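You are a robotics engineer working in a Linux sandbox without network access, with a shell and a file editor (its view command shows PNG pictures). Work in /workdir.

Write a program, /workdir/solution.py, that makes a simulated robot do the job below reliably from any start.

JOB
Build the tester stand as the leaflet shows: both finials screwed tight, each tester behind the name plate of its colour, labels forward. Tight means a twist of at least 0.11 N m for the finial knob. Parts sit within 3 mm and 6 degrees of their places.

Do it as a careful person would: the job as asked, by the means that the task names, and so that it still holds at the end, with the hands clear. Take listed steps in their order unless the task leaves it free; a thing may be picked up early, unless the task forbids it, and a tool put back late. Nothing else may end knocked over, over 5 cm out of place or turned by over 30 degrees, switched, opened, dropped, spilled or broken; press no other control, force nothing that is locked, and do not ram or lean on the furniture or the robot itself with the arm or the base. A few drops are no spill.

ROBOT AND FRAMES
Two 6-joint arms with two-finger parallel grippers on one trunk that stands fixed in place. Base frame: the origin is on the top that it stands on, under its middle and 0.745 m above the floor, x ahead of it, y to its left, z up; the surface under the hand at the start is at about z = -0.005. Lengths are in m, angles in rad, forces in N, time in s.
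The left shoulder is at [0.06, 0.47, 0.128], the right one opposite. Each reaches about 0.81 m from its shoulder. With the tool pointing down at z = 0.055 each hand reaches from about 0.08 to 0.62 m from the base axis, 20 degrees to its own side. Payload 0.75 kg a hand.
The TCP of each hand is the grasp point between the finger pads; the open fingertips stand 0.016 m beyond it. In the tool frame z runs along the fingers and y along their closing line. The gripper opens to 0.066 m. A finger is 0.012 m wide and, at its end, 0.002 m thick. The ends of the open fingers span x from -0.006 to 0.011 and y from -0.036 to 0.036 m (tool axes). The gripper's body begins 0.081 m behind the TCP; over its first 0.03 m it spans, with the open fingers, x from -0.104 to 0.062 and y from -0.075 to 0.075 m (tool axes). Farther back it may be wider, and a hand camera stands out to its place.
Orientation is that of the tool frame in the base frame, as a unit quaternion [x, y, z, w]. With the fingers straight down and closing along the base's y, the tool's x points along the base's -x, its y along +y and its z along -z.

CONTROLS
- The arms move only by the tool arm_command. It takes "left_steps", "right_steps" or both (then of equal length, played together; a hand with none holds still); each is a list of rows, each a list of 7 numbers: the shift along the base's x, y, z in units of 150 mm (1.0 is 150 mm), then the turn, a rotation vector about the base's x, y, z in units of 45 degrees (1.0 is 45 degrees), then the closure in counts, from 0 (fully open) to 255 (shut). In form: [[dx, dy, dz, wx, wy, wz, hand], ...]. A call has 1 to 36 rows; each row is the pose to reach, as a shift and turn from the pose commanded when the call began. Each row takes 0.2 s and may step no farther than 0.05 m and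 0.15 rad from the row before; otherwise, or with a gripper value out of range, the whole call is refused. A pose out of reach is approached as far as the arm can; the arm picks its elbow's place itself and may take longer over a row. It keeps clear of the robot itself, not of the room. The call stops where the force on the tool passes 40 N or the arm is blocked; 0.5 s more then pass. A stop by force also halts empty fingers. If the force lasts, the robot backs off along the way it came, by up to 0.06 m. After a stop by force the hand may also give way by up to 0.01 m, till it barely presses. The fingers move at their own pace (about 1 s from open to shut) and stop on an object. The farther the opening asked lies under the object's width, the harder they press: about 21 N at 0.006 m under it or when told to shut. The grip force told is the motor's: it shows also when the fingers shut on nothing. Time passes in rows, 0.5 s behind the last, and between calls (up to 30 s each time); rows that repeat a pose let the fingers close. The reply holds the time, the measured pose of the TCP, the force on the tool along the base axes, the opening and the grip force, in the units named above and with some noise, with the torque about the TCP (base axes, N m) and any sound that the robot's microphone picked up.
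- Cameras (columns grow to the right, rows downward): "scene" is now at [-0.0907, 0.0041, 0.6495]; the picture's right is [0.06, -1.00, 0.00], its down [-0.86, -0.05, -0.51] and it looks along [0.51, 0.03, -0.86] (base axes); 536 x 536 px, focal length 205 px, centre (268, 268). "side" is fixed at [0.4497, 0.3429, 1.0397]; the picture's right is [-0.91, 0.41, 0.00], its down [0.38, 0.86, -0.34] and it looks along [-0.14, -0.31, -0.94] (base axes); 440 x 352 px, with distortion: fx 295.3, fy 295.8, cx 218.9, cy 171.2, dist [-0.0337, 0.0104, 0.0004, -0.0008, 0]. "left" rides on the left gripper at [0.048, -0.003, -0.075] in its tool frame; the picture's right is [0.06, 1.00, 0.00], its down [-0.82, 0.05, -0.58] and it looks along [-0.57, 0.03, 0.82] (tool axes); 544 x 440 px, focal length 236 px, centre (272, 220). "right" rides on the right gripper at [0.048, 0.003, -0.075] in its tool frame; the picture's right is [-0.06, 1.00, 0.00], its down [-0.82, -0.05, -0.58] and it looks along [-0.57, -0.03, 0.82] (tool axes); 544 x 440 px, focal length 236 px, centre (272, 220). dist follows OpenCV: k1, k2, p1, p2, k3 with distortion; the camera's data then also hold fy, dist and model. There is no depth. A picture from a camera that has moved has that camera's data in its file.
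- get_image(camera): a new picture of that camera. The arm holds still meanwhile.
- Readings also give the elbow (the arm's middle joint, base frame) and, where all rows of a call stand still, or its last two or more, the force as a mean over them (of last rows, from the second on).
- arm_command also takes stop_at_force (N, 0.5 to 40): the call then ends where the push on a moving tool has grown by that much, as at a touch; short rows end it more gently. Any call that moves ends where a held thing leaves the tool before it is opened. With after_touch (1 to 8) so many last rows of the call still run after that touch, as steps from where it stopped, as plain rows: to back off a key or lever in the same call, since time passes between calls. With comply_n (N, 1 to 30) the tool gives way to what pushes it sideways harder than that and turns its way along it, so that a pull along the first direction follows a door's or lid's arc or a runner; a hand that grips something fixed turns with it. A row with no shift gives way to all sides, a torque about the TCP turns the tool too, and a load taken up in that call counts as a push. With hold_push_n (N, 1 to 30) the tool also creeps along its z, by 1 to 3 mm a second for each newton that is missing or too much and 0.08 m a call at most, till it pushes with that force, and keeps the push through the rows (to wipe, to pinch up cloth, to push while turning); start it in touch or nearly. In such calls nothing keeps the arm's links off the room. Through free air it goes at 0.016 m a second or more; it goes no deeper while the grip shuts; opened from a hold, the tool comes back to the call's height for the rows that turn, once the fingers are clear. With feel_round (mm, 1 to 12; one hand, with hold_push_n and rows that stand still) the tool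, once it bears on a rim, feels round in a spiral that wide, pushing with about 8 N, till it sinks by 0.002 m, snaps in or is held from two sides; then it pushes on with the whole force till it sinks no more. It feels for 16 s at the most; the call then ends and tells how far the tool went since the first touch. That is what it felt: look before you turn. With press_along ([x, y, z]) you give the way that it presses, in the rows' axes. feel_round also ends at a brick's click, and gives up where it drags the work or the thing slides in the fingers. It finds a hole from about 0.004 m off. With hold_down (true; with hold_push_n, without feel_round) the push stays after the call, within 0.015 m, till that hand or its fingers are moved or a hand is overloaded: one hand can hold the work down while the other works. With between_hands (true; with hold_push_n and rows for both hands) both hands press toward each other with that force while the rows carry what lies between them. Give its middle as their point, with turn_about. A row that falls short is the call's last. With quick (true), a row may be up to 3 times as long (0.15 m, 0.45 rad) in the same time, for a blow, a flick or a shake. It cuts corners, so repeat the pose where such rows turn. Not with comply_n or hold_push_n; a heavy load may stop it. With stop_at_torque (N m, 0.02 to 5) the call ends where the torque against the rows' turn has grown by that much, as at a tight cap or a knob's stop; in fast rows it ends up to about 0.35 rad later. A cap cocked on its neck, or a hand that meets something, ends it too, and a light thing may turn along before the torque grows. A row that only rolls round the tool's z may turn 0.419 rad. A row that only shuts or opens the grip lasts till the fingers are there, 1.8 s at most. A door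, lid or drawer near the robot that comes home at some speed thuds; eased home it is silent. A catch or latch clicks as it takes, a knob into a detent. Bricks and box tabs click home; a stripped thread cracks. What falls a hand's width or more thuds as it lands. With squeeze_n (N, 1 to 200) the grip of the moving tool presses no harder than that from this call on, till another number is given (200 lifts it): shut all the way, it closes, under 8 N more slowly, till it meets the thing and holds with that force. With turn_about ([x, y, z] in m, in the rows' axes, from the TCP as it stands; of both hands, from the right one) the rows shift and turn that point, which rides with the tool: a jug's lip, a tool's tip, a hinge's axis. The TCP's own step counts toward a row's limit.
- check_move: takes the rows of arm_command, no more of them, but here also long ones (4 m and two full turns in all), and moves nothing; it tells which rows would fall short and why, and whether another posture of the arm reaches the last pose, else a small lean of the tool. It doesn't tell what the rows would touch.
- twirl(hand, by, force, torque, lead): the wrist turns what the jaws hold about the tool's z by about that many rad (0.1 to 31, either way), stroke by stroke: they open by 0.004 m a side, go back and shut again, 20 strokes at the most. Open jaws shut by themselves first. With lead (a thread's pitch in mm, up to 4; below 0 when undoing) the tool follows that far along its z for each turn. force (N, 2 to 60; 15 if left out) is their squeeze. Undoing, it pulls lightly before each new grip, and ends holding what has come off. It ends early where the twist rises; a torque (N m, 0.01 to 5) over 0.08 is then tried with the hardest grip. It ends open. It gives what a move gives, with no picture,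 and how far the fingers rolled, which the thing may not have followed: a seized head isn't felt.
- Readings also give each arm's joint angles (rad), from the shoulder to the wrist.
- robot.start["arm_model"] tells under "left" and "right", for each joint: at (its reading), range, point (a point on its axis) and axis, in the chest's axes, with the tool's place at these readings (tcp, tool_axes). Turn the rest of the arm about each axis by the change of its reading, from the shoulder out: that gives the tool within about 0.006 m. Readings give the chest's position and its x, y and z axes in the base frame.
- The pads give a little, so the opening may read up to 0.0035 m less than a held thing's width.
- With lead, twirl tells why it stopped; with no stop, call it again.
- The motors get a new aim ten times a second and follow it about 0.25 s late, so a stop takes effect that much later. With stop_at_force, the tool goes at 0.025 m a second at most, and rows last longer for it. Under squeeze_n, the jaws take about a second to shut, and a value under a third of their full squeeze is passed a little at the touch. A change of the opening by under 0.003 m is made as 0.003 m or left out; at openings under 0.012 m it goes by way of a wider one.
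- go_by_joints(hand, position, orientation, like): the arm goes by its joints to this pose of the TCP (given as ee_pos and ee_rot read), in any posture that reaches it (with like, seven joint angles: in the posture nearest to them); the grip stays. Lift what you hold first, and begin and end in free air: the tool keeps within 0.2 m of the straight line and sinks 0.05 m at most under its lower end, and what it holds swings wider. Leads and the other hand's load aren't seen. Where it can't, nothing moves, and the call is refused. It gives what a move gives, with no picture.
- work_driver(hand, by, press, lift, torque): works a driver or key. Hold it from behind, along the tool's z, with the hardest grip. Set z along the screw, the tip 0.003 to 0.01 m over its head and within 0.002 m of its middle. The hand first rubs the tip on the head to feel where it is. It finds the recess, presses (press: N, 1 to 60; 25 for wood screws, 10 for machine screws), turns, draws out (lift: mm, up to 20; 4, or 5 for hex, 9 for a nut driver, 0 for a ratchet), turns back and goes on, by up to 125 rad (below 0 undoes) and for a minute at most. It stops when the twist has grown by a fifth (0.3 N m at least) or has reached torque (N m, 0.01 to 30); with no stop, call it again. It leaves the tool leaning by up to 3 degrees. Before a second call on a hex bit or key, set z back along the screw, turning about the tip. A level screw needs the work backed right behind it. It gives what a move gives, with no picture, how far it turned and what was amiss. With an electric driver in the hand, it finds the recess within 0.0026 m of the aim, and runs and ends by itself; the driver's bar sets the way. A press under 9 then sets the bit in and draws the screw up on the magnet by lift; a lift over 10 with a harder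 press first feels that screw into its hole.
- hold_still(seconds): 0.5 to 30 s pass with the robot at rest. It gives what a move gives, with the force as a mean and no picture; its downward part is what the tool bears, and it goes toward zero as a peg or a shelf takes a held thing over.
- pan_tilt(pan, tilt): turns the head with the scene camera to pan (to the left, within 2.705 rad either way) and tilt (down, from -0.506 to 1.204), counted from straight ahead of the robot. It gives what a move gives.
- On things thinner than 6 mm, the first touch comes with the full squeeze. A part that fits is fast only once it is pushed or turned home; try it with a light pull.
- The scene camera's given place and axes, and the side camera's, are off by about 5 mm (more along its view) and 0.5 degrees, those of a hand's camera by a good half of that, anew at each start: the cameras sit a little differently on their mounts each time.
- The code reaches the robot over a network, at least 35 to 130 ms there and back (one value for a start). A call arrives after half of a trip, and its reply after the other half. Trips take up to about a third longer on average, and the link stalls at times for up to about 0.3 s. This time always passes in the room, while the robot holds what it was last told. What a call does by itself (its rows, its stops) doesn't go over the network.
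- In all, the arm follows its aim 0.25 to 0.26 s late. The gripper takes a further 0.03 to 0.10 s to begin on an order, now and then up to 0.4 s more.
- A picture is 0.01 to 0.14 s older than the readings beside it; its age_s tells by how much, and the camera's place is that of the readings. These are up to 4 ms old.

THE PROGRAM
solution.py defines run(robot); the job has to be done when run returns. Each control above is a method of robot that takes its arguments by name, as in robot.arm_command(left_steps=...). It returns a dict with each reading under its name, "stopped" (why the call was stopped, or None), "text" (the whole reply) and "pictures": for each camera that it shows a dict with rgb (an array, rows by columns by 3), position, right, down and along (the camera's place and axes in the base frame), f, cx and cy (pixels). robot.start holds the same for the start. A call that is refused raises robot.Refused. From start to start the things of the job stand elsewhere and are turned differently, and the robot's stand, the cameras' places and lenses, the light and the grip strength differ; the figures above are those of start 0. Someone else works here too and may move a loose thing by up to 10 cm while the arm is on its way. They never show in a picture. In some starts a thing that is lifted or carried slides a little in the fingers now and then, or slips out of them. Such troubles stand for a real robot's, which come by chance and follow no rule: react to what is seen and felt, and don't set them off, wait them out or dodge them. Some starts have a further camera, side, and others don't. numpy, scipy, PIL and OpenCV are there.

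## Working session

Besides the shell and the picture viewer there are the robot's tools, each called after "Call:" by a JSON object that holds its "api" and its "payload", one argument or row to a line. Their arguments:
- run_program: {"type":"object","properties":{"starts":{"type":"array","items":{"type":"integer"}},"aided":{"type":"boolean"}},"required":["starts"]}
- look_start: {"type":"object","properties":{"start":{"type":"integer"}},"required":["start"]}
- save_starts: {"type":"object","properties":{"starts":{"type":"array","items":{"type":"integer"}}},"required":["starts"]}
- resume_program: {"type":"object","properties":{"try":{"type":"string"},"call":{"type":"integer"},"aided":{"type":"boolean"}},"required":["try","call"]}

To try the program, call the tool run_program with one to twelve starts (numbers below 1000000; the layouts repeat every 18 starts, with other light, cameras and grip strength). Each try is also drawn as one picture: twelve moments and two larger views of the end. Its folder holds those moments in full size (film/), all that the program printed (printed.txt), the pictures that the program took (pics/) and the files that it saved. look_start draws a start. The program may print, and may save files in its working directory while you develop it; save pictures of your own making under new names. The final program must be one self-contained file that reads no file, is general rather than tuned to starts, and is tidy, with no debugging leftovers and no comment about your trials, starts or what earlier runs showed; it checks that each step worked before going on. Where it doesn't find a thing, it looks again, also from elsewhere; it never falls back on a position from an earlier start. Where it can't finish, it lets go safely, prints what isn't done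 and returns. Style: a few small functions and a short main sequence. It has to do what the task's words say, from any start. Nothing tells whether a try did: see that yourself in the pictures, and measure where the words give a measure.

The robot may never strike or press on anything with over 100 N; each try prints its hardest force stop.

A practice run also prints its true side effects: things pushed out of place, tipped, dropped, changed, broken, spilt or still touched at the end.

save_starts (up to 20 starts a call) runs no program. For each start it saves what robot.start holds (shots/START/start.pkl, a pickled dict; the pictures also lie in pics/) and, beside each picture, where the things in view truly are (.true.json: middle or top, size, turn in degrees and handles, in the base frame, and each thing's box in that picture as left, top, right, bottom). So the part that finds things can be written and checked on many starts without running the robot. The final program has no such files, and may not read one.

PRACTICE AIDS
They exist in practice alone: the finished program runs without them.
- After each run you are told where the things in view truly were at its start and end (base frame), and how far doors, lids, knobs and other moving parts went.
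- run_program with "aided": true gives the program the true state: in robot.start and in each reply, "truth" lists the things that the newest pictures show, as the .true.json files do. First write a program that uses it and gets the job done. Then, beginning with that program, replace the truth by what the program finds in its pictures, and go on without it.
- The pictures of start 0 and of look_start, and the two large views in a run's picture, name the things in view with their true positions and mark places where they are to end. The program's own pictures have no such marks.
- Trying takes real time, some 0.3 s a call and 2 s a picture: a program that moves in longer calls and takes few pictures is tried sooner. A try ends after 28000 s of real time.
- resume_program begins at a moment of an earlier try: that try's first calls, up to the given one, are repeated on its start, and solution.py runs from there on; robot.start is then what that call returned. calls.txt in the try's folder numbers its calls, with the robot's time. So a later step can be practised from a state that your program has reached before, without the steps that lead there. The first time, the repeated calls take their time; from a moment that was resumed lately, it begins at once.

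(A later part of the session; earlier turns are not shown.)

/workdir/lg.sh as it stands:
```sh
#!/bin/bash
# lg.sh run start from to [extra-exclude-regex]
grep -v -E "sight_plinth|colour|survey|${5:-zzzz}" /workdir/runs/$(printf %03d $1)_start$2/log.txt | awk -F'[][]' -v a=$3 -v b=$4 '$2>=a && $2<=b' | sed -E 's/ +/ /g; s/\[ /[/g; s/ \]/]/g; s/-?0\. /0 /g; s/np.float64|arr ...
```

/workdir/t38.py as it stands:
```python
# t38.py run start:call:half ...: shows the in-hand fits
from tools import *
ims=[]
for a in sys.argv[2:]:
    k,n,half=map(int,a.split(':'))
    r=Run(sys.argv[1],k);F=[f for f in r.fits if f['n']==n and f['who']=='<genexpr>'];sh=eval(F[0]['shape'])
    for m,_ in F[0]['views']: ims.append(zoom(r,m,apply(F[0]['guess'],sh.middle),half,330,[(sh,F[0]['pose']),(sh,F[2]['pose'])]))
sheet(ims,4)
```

```bash
cd /workdir && W=150 ./lg.sh 31 84 683 760 "fit |label|colour" | head -60; W=150 ./lg.sh 31 84 980 1101 "fit |label|colour|sink" | head -50; cat tools.py
```

```text
[683] plan amber plate 17 17 0.37
[683] move left ((0, 0, 22), 30, 40, 270) 0.07 0.37 [259.62 -120.87 19.62] 1.0
[696] at grip [0.39 -0.17 1.41 -0.28 -0.47 0.25]
[697] gripped amber plate 38.8 [0.13 -2.85 1.48 -0.65 -0.61 0.96]
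[704] sight amber plate aside 3.2 above 30.5 [-2.63 1.69 29.71 3.86 3.71 0.87]
[704] TROUBLE the amber plate sits too far askew in the fingers ['assemble', 'bring', 'carry_out', 'transfer', 'insert']
[709] sight amber plate aside 2.4 above 40.9 [0.94 2.24 40.58 -0.72 5.54 0.79]
[715] hover [-0.27 -0.09 13.59 -0.06 0.12 0.07]
[716] sink 5 [0.2 -0.2 -3.8] [-1.8, -0.5, 4.0]
[717] sink 10 [0.3 -0.3 -3.9] [-1.5, 2.1, 13.2]
[719] sight amber plate aside 0.5 above 9.6 [0.42 0.14 9.53 0.19 0.1 0.41]
[721] sight amber plate aside 0.7 above 39.7 [0.36 -0.57 39.66 -0.27 0.68 0.11]
[728] hover [-0.49 -0.08 12.19 0.16 -0.1 -0.22]
[729] sink 5 [0 0 -2.6] [-0.7, 0.4, 5.1]
[730] sink 10 [0.2 -0.2 -3.] [-2.5, 3.7, 17.6]
[732] sight amber plate aside 0.9 above 9.8 [-0.59 -0.69 9.61 0.53 -0.17 -0.02]
[734] sight amber plate aside 2.7 above 39.2 [0.43 -2.62 39.06 0.31 0.11 0.1]
[742] hover [-0.95 0.11 11.99 -0.41 0.67 -0.01]
[743] sink 5 [0.8 -1.3 -2.3] [0.6, 0.2, 7.8]
[744] sink 10 [0.9 -1.2 -2.4] [3.0, -0.5, 16.2]
[746] sight amber plate aside 2.2 above 10.3 [1.75 -1.35 9.99 -0.88 0.17 0.47]
[748] sight amber plate aside 3.0 above 39.3 [1.82 -2.42 38.84 -1.37 0.32 0.68]
[755] hover [-0.23 -0.28 12.59 -0.3 0.58 0.11]
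[756] sink 5 [-0.7 0.5 -3.3] [-0.7, 0.8, 7.7]
[757] sink 10 [-0.5 0.4 -3.4] [-0.4, 2.3, 15.1]
[759] sight amber plate aside 2.0 above 9.7 [-2.06 -0.06 9.62 -0.3 0.17 0.53]
[983] at grip [-0.32 0.56 0.43 0.1 0.13 -0.33]
[984] gripped amber plate 40.8 [-0.76 0.44 2.84 -0.03 0.13 -0.45]
[987] sight amber plate aside 4.8 above 41.8 [4.24 2.24 41.63 0.18 -1.83 0.05]
[992] hover [0.36 0.13 13.72 0.08 -0.17 0.]
[996] sight amber plate aside 0.7 above 7.9 [0.29 -0.69 7.87 -0.03 0.28 -0.06]
[998] sight amber plate aside 3.1 above 40.4 [1.66 -2.57 40.17 -0.42 -0.53 -0.29]
[1005] hover [-0.1 -0.12 12.86 0.08 -0.17 0.35]
[1009] sight amber plate aside 1.1 above 7.9 [0.69 -0.82 7.85 -0.13 0.31 0.13]
[1011] sight amber plate aside 2.4 above 39.3 [2.14 -1.08 39.04 -0.47 -0.87 -0.19]
[1016] hover [-0.28 -0.26 13.37 -0.26 -0.54 -0.01]
[1020] sight amber plate aside 2.5 above 7.9 [1.57 -1.89 7.78 -0.39 -0.27 0.28]
[1022] sight amber plate aside 4.1 above 41.0 [2.04 -3.56 40.63 -0.86 -0.68 0.09]
[1027] hover [0.53 -0.1 14.16 0.04 0.3 -0.14]
[1031] sight amber plate aside 1.9 above 8.0 [0.72 -1.72 7.81 -0.33 -0.61 0.26]
[1033] sight amber plate aside 2.9 above 38.5 [0.56 -2.89 38.17 -0.98 -0.26 0.75]
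[1040] hover [-0.29 0.03 12.48 0.09 0.04 0.18]
[1044] sight amber plate aside 0.8 above 7.8 [0.45 0.64 7.72 -0.09 0.63 0.45]
[1046] sight amber plate aside 2.4 above 39.1 [1.26 -2.07 38.9 -0.48 0.1 0.14]
[1054] hover [0.31 -1.15 13.13 -0.01 -0.57 -0.11]
[1059] sight amber plate aside 5.4 above 7.6 [2.7 -4.66 7.31 -0.81 -0.51 -0.42]
[1061] sight amber plate aside 5.1 above 43.2 [2.83 -4.26 42.59 -1.69 -0.01 -0.39]
[1066] hover [-0.52 -0.16 14.04 0.69 0.26 -0.3]
[1070] sight amber plate aside 1.3 above 7.3 [1.26 0 7.13 0.59 -0.81 -0.19]
[1072] sight amber plate aside 1.0 above 39.4 [0.58 -0.88 39.32 0.17 -0.96 -0.5]
[1076] hover [0.09 -0.23 13.66 0 -0.35 -0.07]
[1080] sight amber plate aside 2.0 above 7.4 [1.24 -1.53 7.32 -0.01 -0.89 0.04]
[1081] TROUBLE the amber plate does not go in ['assemble', 'bring', 'carry_out', 'transfer', 'insert']
[1084] sight amber plate aside 2.4 above 36.5 [-0.7 2.26 36.38 0.28 0.51 0.28]
[1092] hover [0.39 0.03 11.6 0.16 -0.08 -0.11]
[1098] sight amber plate aside 3.5 above 1.2 [2.82 -2.02 0.82 0.55 -6.84 0.78]
[1101] TROUBLE skip amber plate
import glob,pickle,sys
exec(''.join(open(f).read() for f in sorted(glob.glob('/workdir/src/[a-y]_*.py'))))
np.set_printoptions(precision=2,suppress=True,linewidth=150)
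def draw(view,items,scale=1,crop=None,flip=True):
    im=view.rgb[:,:,::-1].clip(0,255).astype('u1');im=cv2.resize(im,None,fx=scale,fy=scale,interpolation=cv2.INTER_CUBIC);allp=[]
    for k,(sh,po,*scr) in enumerate(items):
        o=Outline(view,sh,po,po,scr[0] if scr else ())
        for u in o.pixels: cv2.circle(im,tuple(np.rint((u+.5)*scale-.5).astype(int).tolist()),1,[(0,0,255),(0,255,0),(255,255,0)][k%3],-1)
        allp.append(view.project(apply(po,sh.middle)))
    if crop:
        c=np.clip(allp[0]*scale,crop/2,np.array(im.shape[1::-1])-crop/2).astype(int);im=im[c[1]-crop//2:c[1]+crop//2,c[0]-crop//2:c[0]+crop//2]
    return np.ascontiguousarray(im[::-1,::-1] if flip else im)
def sheet(ims,cols,out='/workdir/v/a.png'):
    ims=[i for i in ims if i is not None];H=max(i.shape[0] for i in ims);W=max(i.shape[1] for i in ims)
    ims=[cv2.copyMakeBorder(i,0,H-i.shape[0],0,W-i.shape[1],0) for i in ims]
    while len(ims)%cols: ims.append(ims[0]*0)
    cv2.imwrite(out,np.vstack([np.hstack(ims[i:i+cols]) for i in range(0,len(ims),cols)]))
def campose(c):
    T=np.eye(4);T[:3,:3]=Rotation.from_matrix(np.c_[c['right'],c['down'],c['along']]).as_matrix();T[:3,3]=np.array(c['position'])*1000;return T
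def eepose(r,s):
    T=np.eye(4);T[:3,:3]=Rotation.from_quat(r[s+'_ee_rot']).as_matrix();T[:3,3]=np.array(r[s+'_ee_pos'])*1000;return T
def tri(obs):
    A=np.zeros((3,3));b=np.zeros(3)
    for v,uv in obs:
        d=unit(v.pose[:3,:3]@np.r_[(np.array(uv)-v.centre)/v.focal,1]);M=np.eye(3)-np.outer(d,d);A+=M;b+=M@v.pose[:3,3]
    return np.linalg.solve(A,b)
def onplane(v,uv,z):
    d=v.pose[:3,:3]@np.r_[(np.array(uv)-v.centre)/v.focal,1];return v.pose[:3,3]+d*(z-v.pose[2,3])/d[2]

import json,os
class Run:
    def __init__(s,n=None,k='*'):
        s.dir=sorted(glob.glob('/workdir/runs/*'))[-1] if n is None else glob.glob('/workdir/runs/%03d_start%s'%(int(n),k))[0]
        s.__dict__.update(pickle.load(open(s.dir+'/log.pkl','rb')));s.k=int(s.dir.split('start')[1]);s.cache={}
        fs=sorted((int(os.path.basename(f).split('_')[0]),f) for f in glob.glob(s.dir+'/pics/*.png'));ns=[i+1 for i,c in enumerate(s.calls) if c['name']=='get_image']
        s.files=dict(zip(ns[::-1],[f for _,f in fs][::-1]))
        s.links=[Linkage((60,y,128)) for y in(470,-470)]
        for l,e in zip(s.links,s.errors): l.errors=e
    def view(s,n,cal=False):
        e=[v for v in s.views if v['n']==n][0];f=s.files[n]
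        v=View(dict(e['pic'],rgb=cv2.imread(f)[:,:,::-1]),e['pose'],[(eval(a),p) for a,p in e['screens']]);v.n=n;v.side=f.split('_')[-1][:-4]
        if v.side!='scene':
            i=v.side=='right';k=s.links[i];v.q=k.read_joints(campose(e['pic'])@inv(s.mounts[i]));v.tool=k.true_pose(v.q)
            if cal:
                p=v.tool@s.mounts[i]@twist(k.errors[-6:]);v.screens=[(a,p@inv(v.pose)@b) for a,b in v.screens];v.pose=p
        return v
    def truth(s,n=None):
        return s.calls[n-1]['r']['truth'] if n else json.load(open(glob.glob(f'/workdir/shots/{s.k%18}/pics/*scene.true.json')[0]))['things']
    def showfit(s,i,scale=1,crop=None,nv=3):
        f=s.fits[i];out=[]
        for n,p in f['views'][:nv]:
            v=s.view(n);v.screens=[(a,p@inv(v.pose)@b) for a,b in v.screens];v.pose=p
            out.append(label(draw(v,[(eval(f['shape']),f['pose'],[(eval(a),b) for a,b in f['screens']])],scale,crop,v.side!='scene'),f"fit{i} pic{n} q{f['quality']:.2f}"))
        return out
    def pic(s,n,scale=1):
        f=s.files[n];im=cv2.imread(f)
        if 'scene' not in f and 'side' not in f: im=im[::-1,::-1]
        return label(cv2.resize(im,None,fx=scale,fy=scale,interpolation=cv2.INTER_AREA if scale<1 else cv2.INTER_CUBIC),f.split('/')[-1][:-4])
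def label(im,t):
    im=np.ascontiguousarray(im);cv2.putText(im,str(t),(4,14),0,.45,(0,255,255),1);return im
def fake_cell(r):
    p=dict(position=[0,0,0],right=[1,0,0],down=[0,1,0],along=[0,0,1])
    class R: start=dict(r.start,pictures=dict(left=p,right=p))
    c=Cell(R)
    for a,e,m in zip(c.arms,r.errors,r.mounts): a.links.errors=e.copy();a.mount=m
    for a,w in zip(c.arms,getattr(r,'whites',())): a.white=w
    return c
def surveyed(n,k):
    r=Run(n,k);c=fake_cell(r);S=[];V=[]
    for f in r.fits:
        if f['who']=='sight_plinth':
            m,p=f['views'][0];v=r.view(m);v.arm=c.arms[v.side=='right'];V.append(v)
            if f['count']>120 and f['quality']>.45:
                g=Fit(PLINTH,f['pose'],[v],spread(8,3.5),frame=v.pose);c.plinth.pose=shift(*g.pose[:3,3])@turn(z=heading(g.pose))
                S.append((v,inv(g.pose)@v.pose,np.linalg.cholesky(inv(9*inv(g.information)+np.diag(spread(.3,.06)**2))).T))
    calibrate(c,S)
    for v in V: v.correct(v.arm.camera(v.q))
    o=r.view(r.views[0]['n']);f=Fit(PLINTH,c.plinth.pose,[o],spread(8,.7),frame=o.pose);o.correct(c.plinth.pose@inv(f.pose)@o.pose)
    c.table=c.plinth.pose[2,3]
    return r,c,o,V
LINK=LOWER_LINK
for _f in('a','b'):
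    if os.path.exists(f'/workdir/v/{_f}.png'): os.remove(f'/workdir/v/{_f}.png')

def furnished(n,k):
    r,c,o,V=surveyed(n,k)
    for sh,ar,re in((LEAFLET,(530,0),(120,150)),(MATS['left'],(330,270),(130,130)),(MATS['right'],(330,-290),(130,130))):
        f=find_large(sh,o,(*ar,c.table),re,range(-116,-63,2));g=Fit(sh,f.pose,V,spread([4,4,0],[0,0,1]),c.solids());c.scenery.append((sh,g.pose))
    return r,c,o,V
def tpose(t): return shift(*np.r_[t['centre'][:2],t['foot_top_z'][0]]*1000)@turn(z=t['yaw'])
def log(*a): pass
def restored(r,things=None,scenery=None,n=None):
    c=fake_cell(r);c.readings=dict([k for k in r.calls[:n] if 'left_ee_pos' in k['r']][-1]['r'])
    c.scenery=[(eval(a),p) for a,p in scenery or r.scenery]
    for t,(nm,sh,p,*x) in zip(c.things,things or r.things):
        t.pose=p
        if x: t.sunk=x[0]
    c.table=c.plinth.pose[2,3]
    for a in c.arms: a.trim()
    return c
def zoom(r,n,p,half=30,size=280,items=()):
    """crop of picture n about world point p (half-width in mm)"""
    v=r.view(n);fs=[q for f in r.fits for m,q in f['views'] if m==n]
    if fs: v.correct(fs[-1])
    p=np.array(p,float);u=v.project(p[None])[0];s=size/2/(half*v.focal/apply(inv(v.pose),p)[2])
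    if s<0 or not((u>0).all() and (u<v.size).all()): return None
    M=np.array([[-s,0,size/2+s*u[0]],[0,-s,size/2+s*u[1]]]);im=cv2.warpAffine(cv2.imread(r.files[n]),M,(size,size),flags=cv2.INTER_CUBIC)
    im=(255*(im/255.)**.75).astype('u1')
    for k,(sh,po) in enumerate(items):
        for w in Outline(v,sh,po,po,()).pixels: cv2.circle(im,tuple(np.rint(M@np.r_[w,1]).astype(int).tolist()),1,[(0,0,255),(0,255,0),(255,255,0)][k%3],-1)
    return label(im,f'{r.k}:{n}')
def lastfit(r,n,shape): return [f for f in r.fits if f['n']<=n and f['shape']==shape][-1]['pose']
def fitviews(r,f):
    out=[]
    for n,p in f['views']:
        v=r.view(n);v.correct(p);out.append(v)
    return out,[(eval(a),b) for a,b in f['screens']]
```

```bash
cd /workdir && grep -n "move \|plan " runs/031_start84/log.txt | cut -c1-150 | sed -n 1,80p; W=190 ./lg.sh 31 84 696 706 "zzz"
```

```text
331:[57] plan plinth 4 4 0.05
332:[57] move right ((0, -12.5, 28), -10, 18, 0) 0.03 0.05 [227.43 -20.34  -2.21] 1.0
345:[78] plan finial of the right post 8 12 0.55
346:[78] move right ((0, 0, 13), -25, 24, 0) 0.06 0.36 [272.26  -1.35  29.01] 1.0
441:[100] plan riser 22 33 0.07
442:[100] move left ((0, 0, 27), 0, 56, 0) 0.04 0.07 [205.73 -10.21  22.07] 1.0
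464:[135] plan left post 29 58 0.05
465:[135] move right ((0, 0, 150), 15, 22, 0) 0.03 0.05 [115.19 -88.65   3.17] 1.0
488:[172] plan right post 33 48 0.07
489:[172] move right ((0, 0, 150), 30, 22, 0) 0.04 0.07 [216.54 110.4    4.03] 1.0
513:[211] plan header card 40 38 0.06
514:[211] move left ((0, 0, 62), 0, 3, 0) 0.03 0.06 [165.86  10.52 120.03] 1.0
558:[259] plan finial of the left post 8 2 0.13
559:[259] move right ((0, 0, 13), 0, 24, 0) 0.06 0.13 [113.79 -88.28 193.47] 1.0
660:[387] plan finial of the right post 16 2 0.1
661:[387] move left ((0, 0, 10), 0, 24, 0) 0.05 0.1 [215.72 110.18 194.53] 1.0
761:[513] plan purple plate 25 9 0.11
762:[513] move left ((0, 0, 22), -15, 40, 270) 0.05 0.11 [251.53  38.53  51.52] 1.0
782:[547] plan blue plate 12 7 inf
783:[547] move left ((0, 0, 22), 15, 40, 270) 0.05 0.44 [292.68 -53.57  19.01] 1.0
803:[580] plan blue plate 27 7 0.17
804:[580] move right ((0, 0, 22), -15, 40, 270) 0.08 0.17 [195.58 -76.05  48.49] 1.0
824:[614] plan green plate 15 27 0.11
825:[614] move left ((0, 0, 22), 15, 40, 270) 0.06 0.11 [326.63  13.01  19.42] 1.0
845:[649] plan pink plate 18 25 0.1
846:[649] move left ((0, 0, 22), 15, 40, 270) 0.05 0.1 [293.58 -54.3   19.76] 1.0
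866:[683] plan amber plate 17 17 0.37
867:[683] move left ((0, 0, 22), 30, 40, 270) 0.07 0.37 [ 259.62 -120.87   19.62] 1.0
992:[856] plan amber plate 0 17 inf
993:[856] plan green tester 67 47 0.05
994:[856] move right ((0, 0, 46), 25, 30, 180) 0.03 0.05 [  50.   -160.     -2.21] 1.0
1107:[929] plan amber plate 16 17 0.59
1108:[929] move left ((0, 0, 22), 30, 40, 270) 0.3 0.59 [ 258.1  -121.23   20.1 ] 1.0
1185:[975] plan amber plate 16 17 1.46
1186:[975] move left ((0, 0, 22), -7, 40, 90) 0.05 1.34 [246.43 275.38   1.79] 1.0
1284:[1140] plan blue tester 56 23 0.12
1285:[1140] move right ((0, 0, 73), 30, 18, 120) 0.06 0.12 [169.52 -63.7   43.83] 1.0
1311:[1176] plan blotter cup 15 12 inf
1312:[1176] move right ((0, 0, 45), -90, 30, 0) 0.05 0.41 [ 187.   -260.     12.79] 0.0
1327:[1201] plan blotter cup 24 12 0.15
1328:[1201] move right ((0, 0, 42), 55, 30, 0) 0.06 0.15 [197.41  -6.31  43.24] 1.0
1352:[1234] plan purple tester 74 13 0.16
1353:[1234] move right ((0, 0, 73), 15, 18, 60) 0.04 0.16 [226.93  51.48  44.08] 1.0
1379:[1273] plan amber tester 88 71 0.06
1380:[1273] move right ((0, 0, 46), 25, 30, 120) 0.03 0.06 [ 226.93 -104.71   13.94] 1.0
1405:[1306] plan pink tester 73 81 0.06
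1406:[1306] move right ((0, 0, 46), 25, 30, 120) 0.03 0.06 [260.81 -38.14  15.  ] 1.0
1431:[1340] plan green tester 51 85 0.13
1432:[1340] move right ((0, 0, 73), 5, 18, 15) 0.05 0.13 [294.86  28.66  14.6 ] 1.0
[696] at grip [0.39 -0.17 1.41 -0.28 -0.47 0.25]
[697] gripped amber plate 38.8 [0.13 -2.85 1.48 -0.65 -0.61 0.96]
[704] fit 473 refit PLINTH_AND_RISER q 0.77 n 91 [0.85 -0.4 -0.08 0 0 -0.2]
[704] fit 474 refit PLINTH_AND_RISER q 0.58 n 239 [-2.13 1.79 0.6 0.15 0.07 0.1]
[704] sight amber plate aside 3.2 above 30.5 [-2.63 1.69 29.71 3.86 3.71 0.87]
[704] TROUBLE the amber plate sits too far askew in the fingers ['assemble', 'bring', 'carry_out', 'transfer', 'insert']
```

```bash
cd /workdir && cat src/f_cell.py src/i_planning.py
```

```text
# ---------------------------------------------------------------- the workplace

# A pose for a thing, so deep in its holder.
Spot = namedtuple("Spot", "pose depth holder")


class Thing:
    """A part: where it is, and its seat, which lies `depth` deep under a point of its base."""

    def __init__(self, name, shape, hue=None, base=None, at=(0, 0, 0), depth=0):
        self.name, self.shape, self.hue = name, shape, hue
        self.base, self.at, self.depth = base, at, depth
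        self.pose, self.sunk, self.holder, self.is_tight = None, 0, None, False
        self.last_pose, self.failed_grips = None, []

    @property
    def spot(self):
        return Spot(self.pose, self.sunk, self.holder)

    @property
    def seat(self):
        return Spot(self.base.pose @ shift(*self.at) @ shift(z=-self.depth), self.depth, self.base)

    @property
    def is_done(self):
        if self.holder is not self.base or not self.sunk:
            return False
        off = inv(self.seat.pose) @ self.pose
        return norm(off[:2, 3]) < 8 and {TESTER: abs(heading(off)) < 3.5, FINIAL: self.is_tight}.get(self.shape, True)


class Cell:
    """The robot and what it knows of the things before it."""

    def __init__(self, robot):
        self.robot, self.readings = robot, robot.start
        self.arms = [Arm(self, "left", 1), Arm(self, "right", -1)]
        plinth = self.plinth = Thing("plinth", PLINTH)
        riser = self.riser = Thing("riser", RISER, WALNUT, plinth, (0, 25, 32), POCKET_DEPTH)
        self.posts = [Thing(f"{side} post", POST, BRASS, plinth, (x, 70, 32), SOCKET_DEPTH)
                      for side, x in (("left", -112), ("right", 112))]
        self.header = Thing("header card", HEADER, BLACK, plinth, (0, 70, 221 - SOCKET_DEPTH), GROOVE_DEPTH)
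        self.finials = [Thing(f"finial of the {post.name}", FINIAL, GOLD, post, (0, 0, 197), STUD_LENGTH)
                        for post in self.posts]
        back, front = {"blue": -64, "purple": 64}, {"amber": -75, "pink": 0, "green": 75}
        self.plates = [Thing(f"{colour} plate", PLATE, HUES[colour], base, (x, y, z), SLOT_DEPTH)
                       for row, base, y, z in ((back, riser, -19.5, 36), (front, plinth, -72, 32))
                       for colour, x in reversed(row.items())]
        self.testers = [Thing(f"{colour} tester", TESTER, HUES[colour], base, (x, y, z), WELL_DEPTH)
                        for row, base, y, z in ((back, riser, 8, 36), (front, plinth, -37, 32))
                        for colour, x in row.items()]
        self.cup = Thing("blotter cup", CUP, BLACK, riser, (0, 8, 36), WELL_DEPTH)
        self.things = [plinth, riser, *self.posts, self.header, *self.finials, *self.plates,
                       self.testers[0], self.cup, *self.testers[1:]]
        self.parts = self.things[1:]
        self.body = [(POLE, shift())] + [(ARM_BASE, shift(*arm.links.shoulder[:2])) for arm in self.arms]
        self.scenery, self.table = list(self.body), 0.

    def call(self, control, **arguments):
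        try:
            self.readings = getattr(self.robot, control)(**arguments)
        except self.robot.Refused as refusal:
            raise Trouble(f"the robot refused a move ({refusal})")
        return self.readings

    def solids(self, *but):
        held = [arm.load for arm in self.arms]
        return self.scenery + [(t.shape, t.pose) for t in self.things if t.pose is not None and t not in (*but, *held)]

    def loads(self):
        return [(arm.load.shape, arm.pose @ arm.grip) for arm in self.arms if arm.load not in (None, self.plinth)]

    def lost(self):
        return [(t.shape, t.last_pose) for t in self.parts if t.pose is None and t.last_pose is not None]

    def obstacles(self, arm):
        """What an arm has to avoid; a lost thing may well be near where it was."""
        return self.solids() + self.lost() + arm.other.solids(arm.other.q)

    def gap(self, solids, others, enough):
        lowest = min((shape.points @ pose[2, :3]).min() + pose[2, 3] for shape, pose in solids)
        return clearance(solids, others, min(enough, lowest - self.table))

    def move(self, thing, pose):
        """Notes a thing's new pose; what it holds goes with it."""
        for other in self.things:
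            if other.holder is thing:
                self.move(other, pose @ inv(thing.pose) @ other.pose)
        thing.pose = pose

    def lose(self, thing, pose):
        """Notes that a thing, last known at this pose, has to be looked for."""
        for other in self.things:
            if other.holder is thing:
                self.lose(other, other.pose)
        thing.pose, thing.sunk, thing.holder, thing.last_pose = None, 0, None, pose

    def overview(self, pan=0.):
        self.call("pan_tilt", pan=pan, tilt=1.0)
        picture = self.robot.get_image(camera="scene")["pictures"]["scene"]
        return View(picture, camera_pose(picture), [solid for arm in self.arms for solid in arm.solids(arm.q)])


# ---------------------------------------------------------------- choosing a grip

SYMMETRY = {FINIAL: 1, CUP: 1, POST: 180}  # degrees
Move = namedtuple("Move", "risk arm grip spot")


class Grip:
    """The tool's pose on a part. Grips of one kind are the same but for the part's symmetry."""

    def __init__(self, shape, point, azimuth, tilt, width, cost, beyond=0):
        self.pose = shift(*point) @ pointing(azimuth, tilt) @ shift(z=-beyond)
        self.tilt, self.width, self.cost = tilt, width, cost
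        self.kind = (point, tilt, width, azimuth % SYMMETRY.get(shape, 360))


def grips(shape, points, azimuths, tilts, width, cost=0., beyond=0):
    """Grips at the given points; the first point and the first tilt are the best."""
    found = [Grip(shape, point, azimuth, tilt, width, cost + 2 * points.index(point) + abs(tilt - tilts[0]) / 8, beyond)
             for point, azimuth, tilt in product(points, azimuths, tilts)]
    return [grip for grip in found if PALM.distance(apply(inv(grip.pose), shape.points)).min() > 8]


ACROSS, ALONG, ALL_ROUND = (0, 180), (90, 270), range(0, 360, 15)
SLANTS = [55, 65, -55, -65]  # tilts at which a thing can be taken lying and set down standing
LEANING = (0, 20, -20, 180, 160, 200)  # for a bottle that lies close beside something
FACING_LABEL_EDGE = [90 + side * angle for side in (1, -1) for angle in (30, 45, 60, 75, 90)]
GRIPS = {
    PLINTH: grips(PLINTH, [(0, -12.5, 28)], ACROSS, [-10], 18, beyond=14),
    RISER: grips(RISER, [(0, 0, 27), (0, 0, 37)], ACROSS, [0, 20, -20, 35], 56)
    + grips(RISER, [(0, -17.8, 40)], ACROSS, [0, 15, -20], 20.4, cost=8),
    POST: grips(POST, [(0, 0, 150), (0, 0, 172)], ACROSS, [15, 0, 30, 40, 50, 65, -20, -35, -50], 22)
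    + grips(POST, [(0, 0, 150), (0, 0, 172)], ALONG, [15, 0, 30, 50, 65, -30], 18, cost=2)
    + grips(POST, [(0, 0, 115)], ACROSS, SLANTS, 22, cost=10, beyond=12)
    + grips(POST, [(0, 0, 115)], ALONG, SLANTS, 18, cost=10, beyond=12),
    HEADER: grips(HEADER, [(0, 0, 62), (-35, 0, 62), (-70, 0, 62), (35, 0, 62)], ACROSS, [0, 15, 30, -15, -30], 3),
    PLATE: grips(PLATE, [(0, 0, 22)], ALONG, [15, 7, 0, 30, -7, -15, -30], 40, beyond=8)
    + grips(PLATE, [(0, 0, 22)], ACROSS, [0, 20, 35, -20], 3, cost=8, beyond=8)
    + grips(PLATE, [(0, 0, 22)], ALONG, [60, 70, 50], 40, cost=10, beyond=14.5),
    FINIAL: grips(FINIAL, [(0, 0, 10), (0, 0, 13)], ALL_ROUND[::2], [0, 25, -25, 50, -40], 24, beyond=9)
    + grips(FINIAL, [(0, 0, 8)], ALL_ROUND[::2], [180, 140, 230, 160, 205], 24, beyond=9)
    + grips(FINIAL, [(0, 0, 8)], ACROSS, [90], 24, beyond=9),
    TESTER: grips(TESTER, [(0, 0, 46)], FACING_LABEL_EDGE, [25, 10, 40, 0, 55, 70], 30, beyond=5)
    + grips(TESTER, [(0, 0, 73)], FACING_LABEL_EDGE, [15, 5, 30], 18, cost=3, beyond=11),
    CUP: grips(CUP, [(0, 0, 42)], ALL_ROUND, [25, 10, 40, 55, 70, -5, -20, -35, -50], 30, beyond=5)
    + grips(CUP, [(0, 0, 32)], ACROSS, [90, 80, 100, 115, 135], 30, beyond=5)
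    + grips(CUP, [(0, 0, 32)], ACROSS, [-90, -80, -65, -100, -115], 30, beyond=5)
    + grips(CUP, [(0, 0, 45), (0, 0, 15)], LEANING, [90, 115, 65, 135], 30, cost=4, beyond=9)
    + grips(CUP, [(0, 0, 45), (0, 0, 15)], LEANING, [-90, -115, -65, -135], 30, cost=4, beyond=9)}
LIFT, RELAY_RISK = 28, 0.15


def way_out(tool):
    return unit(UP - tool[:3, 2])


def backed_off(tool, by=55):
    return shift(*by * way_out(tool)) @ tool


def risk(cell, arm, thing, grip, spot):
    """How cramped it is for the arm to take the thing from a spot or leave it there; infinite if it can't."""
    tool = spot.pose @ grip.pose
    if tool[2, 2] > -0.3 or abs(tool[2, 1]) > 0.37:
        return np.inf
    stands = [arm.links.joints_for(at, 0) for at in (shift(z=8) @ tool, backed_off(tool), shift(z=spot.depth + LIFT) @ tool)]
    if not all(arm.links.allows(q, margin) for q, margin in zip(stands, (0.1, 0.05, 0.05))):
        return np.inf
    others, width, room = cell.solids(thing), min(grip.width + 14, OPEN), 16
    if cell.gap(hand_solids(tool, width), others, 1) < 1:
        return np.inf
    for q, opening in zip(stands, (width, OPEN, grip.width)):
        room = cell.gap(arm.solids(q, opening), others, room)
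    at_ease = sum(arm.links.allows(q, margin) for q in stands for margin in (0.13, 0.2))
    crowded = 20 - clearance(hand_solids(tool, width), cell.body, 20)
    failures = sum(side is arm and norm(difference(tool, failed)[3:]) < 0.4 for side, failed in thing.failed_grips)
    return np.exp((grip.cost + 25 * abs(tool[2, 1]) + 2 * crowded + 8 * failures - room - at_ease) / 6) if room > 4 else np.inf


def ways(cell, thing, spot, wanted=None):
    """The best move at a spot for each (arm, kind of grip), or for those wanted."""
    best, screwing = {}, spot.holder in cell.posts
    taken_as = CUP if thing.shape is TESTER and not is_upright(thing.pose) else thing.shape
    points = apply(spot.pose, thing.shape.points)
    seen_too_low = surface_height(cell, points.mean(0)[None], thing)[0] - points[:, 2].min()
    judged = spot if spot.depth else spot._replace(pose=shift(z=np.clip(seen_too_low, 0, 8)) @ spot.pose)
    for arm, grip in product(cell.arms, GRIPS[taken_as]):
        if (wanted is None or (arm, grip.kind) in wanted) and not (screwing and grip.tilt):
            value = risk(cell, arm, thing, grip, judged)
            if value < best.get((arm, grip.kind), [np.inf])[0]:
                best[arm, grip.kind] = Move(value, arm, grip, spot)
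    return best


def free_places(cell, thing, rounds):
    """The roomiest places on the table that suit the right hand, both hands, and the left hand."""
    places = grid((220, 440), 10) + (260, 0, cell.table)
    room = np.min([shape.distance(apply(inv(pose), places + 8 * UP)) for shape, pose in cell.solids(thing)], axis=0)
    left, right = (abs(norm((places - arm.links.shoulder)[:, :2], axis=1) - 310) for arm in cell.arms)
    for strain in ([right] * 3 + [np.maximum(left, right)] * 2 + [left]) * rounds:
        best = places[np.argmax(np.minimum(room, 70) + 3 * np.minimum(room, 30) - strain / 4)]
        room[norm(places - best, axis=1) < 60] = -99
        yield best


def resting_spots(cell, thing, rounds=1):
    """Free spots at which a thing can be put down, to be taken anew or by the other hand."""
    on_table = [(place, None) for place in free_places(cell, thing, rounds)]
    on_plinth = [(apply(cell.plinth.pose, (x, -30, 32)), cell.plinth) for x in (-110, -37.5, 37.5, 110)]
    upright = [turn(z=angle) for angle in range(0, SYMMETRY.get(thing.shape, 360), 60)]
    choices = list(product(on_table + on_plinth * (thing.shape in (*ROUND, POST)), upright))
    if not is_upright(thing.pose):
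        choices += product(on_table, attitudes(thing.shape, 45)[1])
    spots = [Spot(shift(*at) @ resting(thing.shape, pose), 0, holder) for (at, holder), pose in choices]
    if thing.shape is TESTER and is_upright(thing.pose):
        spots += [Spot(thing.pose @ pose, thing.sunk, thing.holder) for pose in upright[1:]]
    if thing.shape in (PLATE, HEADER):
        spots = slots(cell, thing) + [other.seat for other in cell.plates if other.shape is thing.shape]
        spots += [spot._replace(pose=spot.pose @ turn(z=180)) for spot in spots if not is_upright(thing.pose)]
    for spot in spots:
        floor = apply(spot.pose, thing.shape.points)[:, 2].min() + spot.depth + 3
        higher = [(shape, pose) for shape, pose in cell.solids(thing) if apply(pose, shape.points)[:, 2].max() > floor]
        if clearance([(thing.shape, spot.pose)], higher, 10) >= 10:
            yield spot


def plan(cell, thing, goal):
    """The next move towards the goal, by way of resting spots where the straight one is cramped; None if there is none."""
    def best(moves):
        return min([(move.risk + onward[key].risk, i) for i, (key, move) in enumerate(moves.items()) if key in onward],
                   default=(np.inf, 0))

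    taking, onward = ways(cell, thing, thing.spot), ways(cell, thing, goal)
    log("plan", thing.name, len(taking), len(onward), round(best(taking)[0], 2))  # LOG
    for rounds, bearable in ((1, 3 * RELAY_RISK), (3, 20)):
        if best(taking)[0] > bearable and taking and onward and thing.shape is not PLINTH:
            for moves in [ways(cell, thing, spot) for spot in resting_spots(cell, thing, rounds)] * 2:
                rest = best(moves)[0] + RELAY_RISK
                for key, move in moves.items():
                    if move.risk + rest < onward.get(key, [np.inf])[0]:
                        onward[key] = move._replace(risk=move.risk + rest)
    value, index = best(taking)
    if value == np.inf:
        return None
    key, (_, arm, grip, _) = list(taking.items())[index]
    spot = onward[key].spot
    log("move", arm.side, key[1], round(taking[key].risk, 2), round(value, 2), spot.pose[:3, 3], spot.pose[2, 2].round(1))  # LOG
    return Move(value, arm, grip, spot._replace(pose=spot.pose @ onward[key].grip.pose @ inv(grip.pose)))


def waiting_spot(cell, finial):
    """Where a finial has to stand for a hand to take it once the posts are up; None if it can stay."""
    def later_risk(spot):
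        return min([move.risk + screwing[key].risk for key, move in ways(cell, finial, spot, screwing).items()] + [99])

    risk_now = min([move.risk for move in ways(cell, finial, finial.spot).values()] + [99])
    now = {part: part.pose for part in (cell.riser, *cell.posts, cell.header)}
    for part in now:
        part.pose = part.seat.pose
    screwing = ways(cell, finial, finial.seat)
    best = min((spot for spot in resting_spots(cell, finial) if is_upright(spot.pose)), key=later_risk)
    gain = later_risk(finial.spot) - later_risk(best)
    for part in now:
        part.pose = now[part]
    return best if gain > risk_now + 3 * RELAY_RISK else None


def plinth_slide(cell):
    """The free slide and turn of the plinth that best brings its posts within reach; None if none is worth it."""
    def strain(by):
        tops = apply(moved(start, by), [post.at for post in cell.posts])[:, :2]
        reach = cdist(tops, [arm.links.shoulder[:2] for arm in cell.arms])
        too_near = max(0, 165 - cdist(tops, [(-40, 0)]).min(), 170 - start[0, 3] - by[0])
        off_middle = abs(start[:2, 3] + by[:2] - (225, 0)).sum()
        too_far = max(425, *reach.min(1), reach[:, 0].min()) - 425
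        return too_far * (1 + too_far / 30) + 4 * too_near + 0.5 * off_middle + 0.3 * abs(by[5]) / DEG

    def room(by):
        plinth = [(PLINTH, moved(start, by))]
        return min(clearance(plinth, others, 8), clearance(plinth, [solid for solid in others if solid[0] in ROUND], 24) / 3)

    start, others, stay = cell.plinth.pose, cell.solids(cell.plinth), np.zeros(6)
    slides = [np.r_[by, 0, 0, angle * DEG] for by, angle in product(grid((96, 80), 4) * [2, 1, 1], range(-90, 91, 6))]
    least, worth = min(room(stay) - 1, 7), 0.8 * strain(stay) - 12
    for value, by in sorted(zip(map(strain, slides), slides), key=lambda entry: entry[0]):
        if value < worth and room(by) >= 8 and all(room(by * share) >= least for share in np.linspace(0.9, 0.1, 9)):
            log("plinth slide", by / spread(1, 1), round(value), round(worth))  # LOG
            return by
    return None
```

```bash
cd /workdir && grep "^\[704\]\|^\[709\]\|^\[987\]\|^\[996\]" runs/031_start84/log.txt | cut -c1-150; python3 t38.py 31 84:704:45 84:709:45 84:719:45 84:987:45 84:996:45 84:1084:45 84:1098:45
```

```text
[704] fit 473 refit PLINTH_AND_RISER q 0.77 n 91 moved [ 0.85 -0.4  -0.08  0.   -0.   -0.2 ]
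[704] fit 474 refit PLINTH_AND_RISER q 0.58 n 239 moved [-2.13  1.79  0.6   0.15  0.07  0.1 ]
[704] sight amber plate aside 3.2 above 30.5 [-2.63  1.69 29.71  3.86  3.71  0.87]
[704] TROUBLE the amber plate sits too far askew in the fingers ['assemble', 'bring', 'carry_out', 'transfer', 'insert']
[709] sight amber plate aside 2.4 above 40.9 [ 0.94  2.24 40.58 -0.72  5.54  0.79]
[987] sight amber plate aside 4.8 above 41.8 [ 4.24  2.24 41.63  0.18 -1.83  0.05]
[996] sight amber plate aside 0.7 above 7.9 [ 0.29 -0.69  7.87 -0.03  0.28 -0.06]
```

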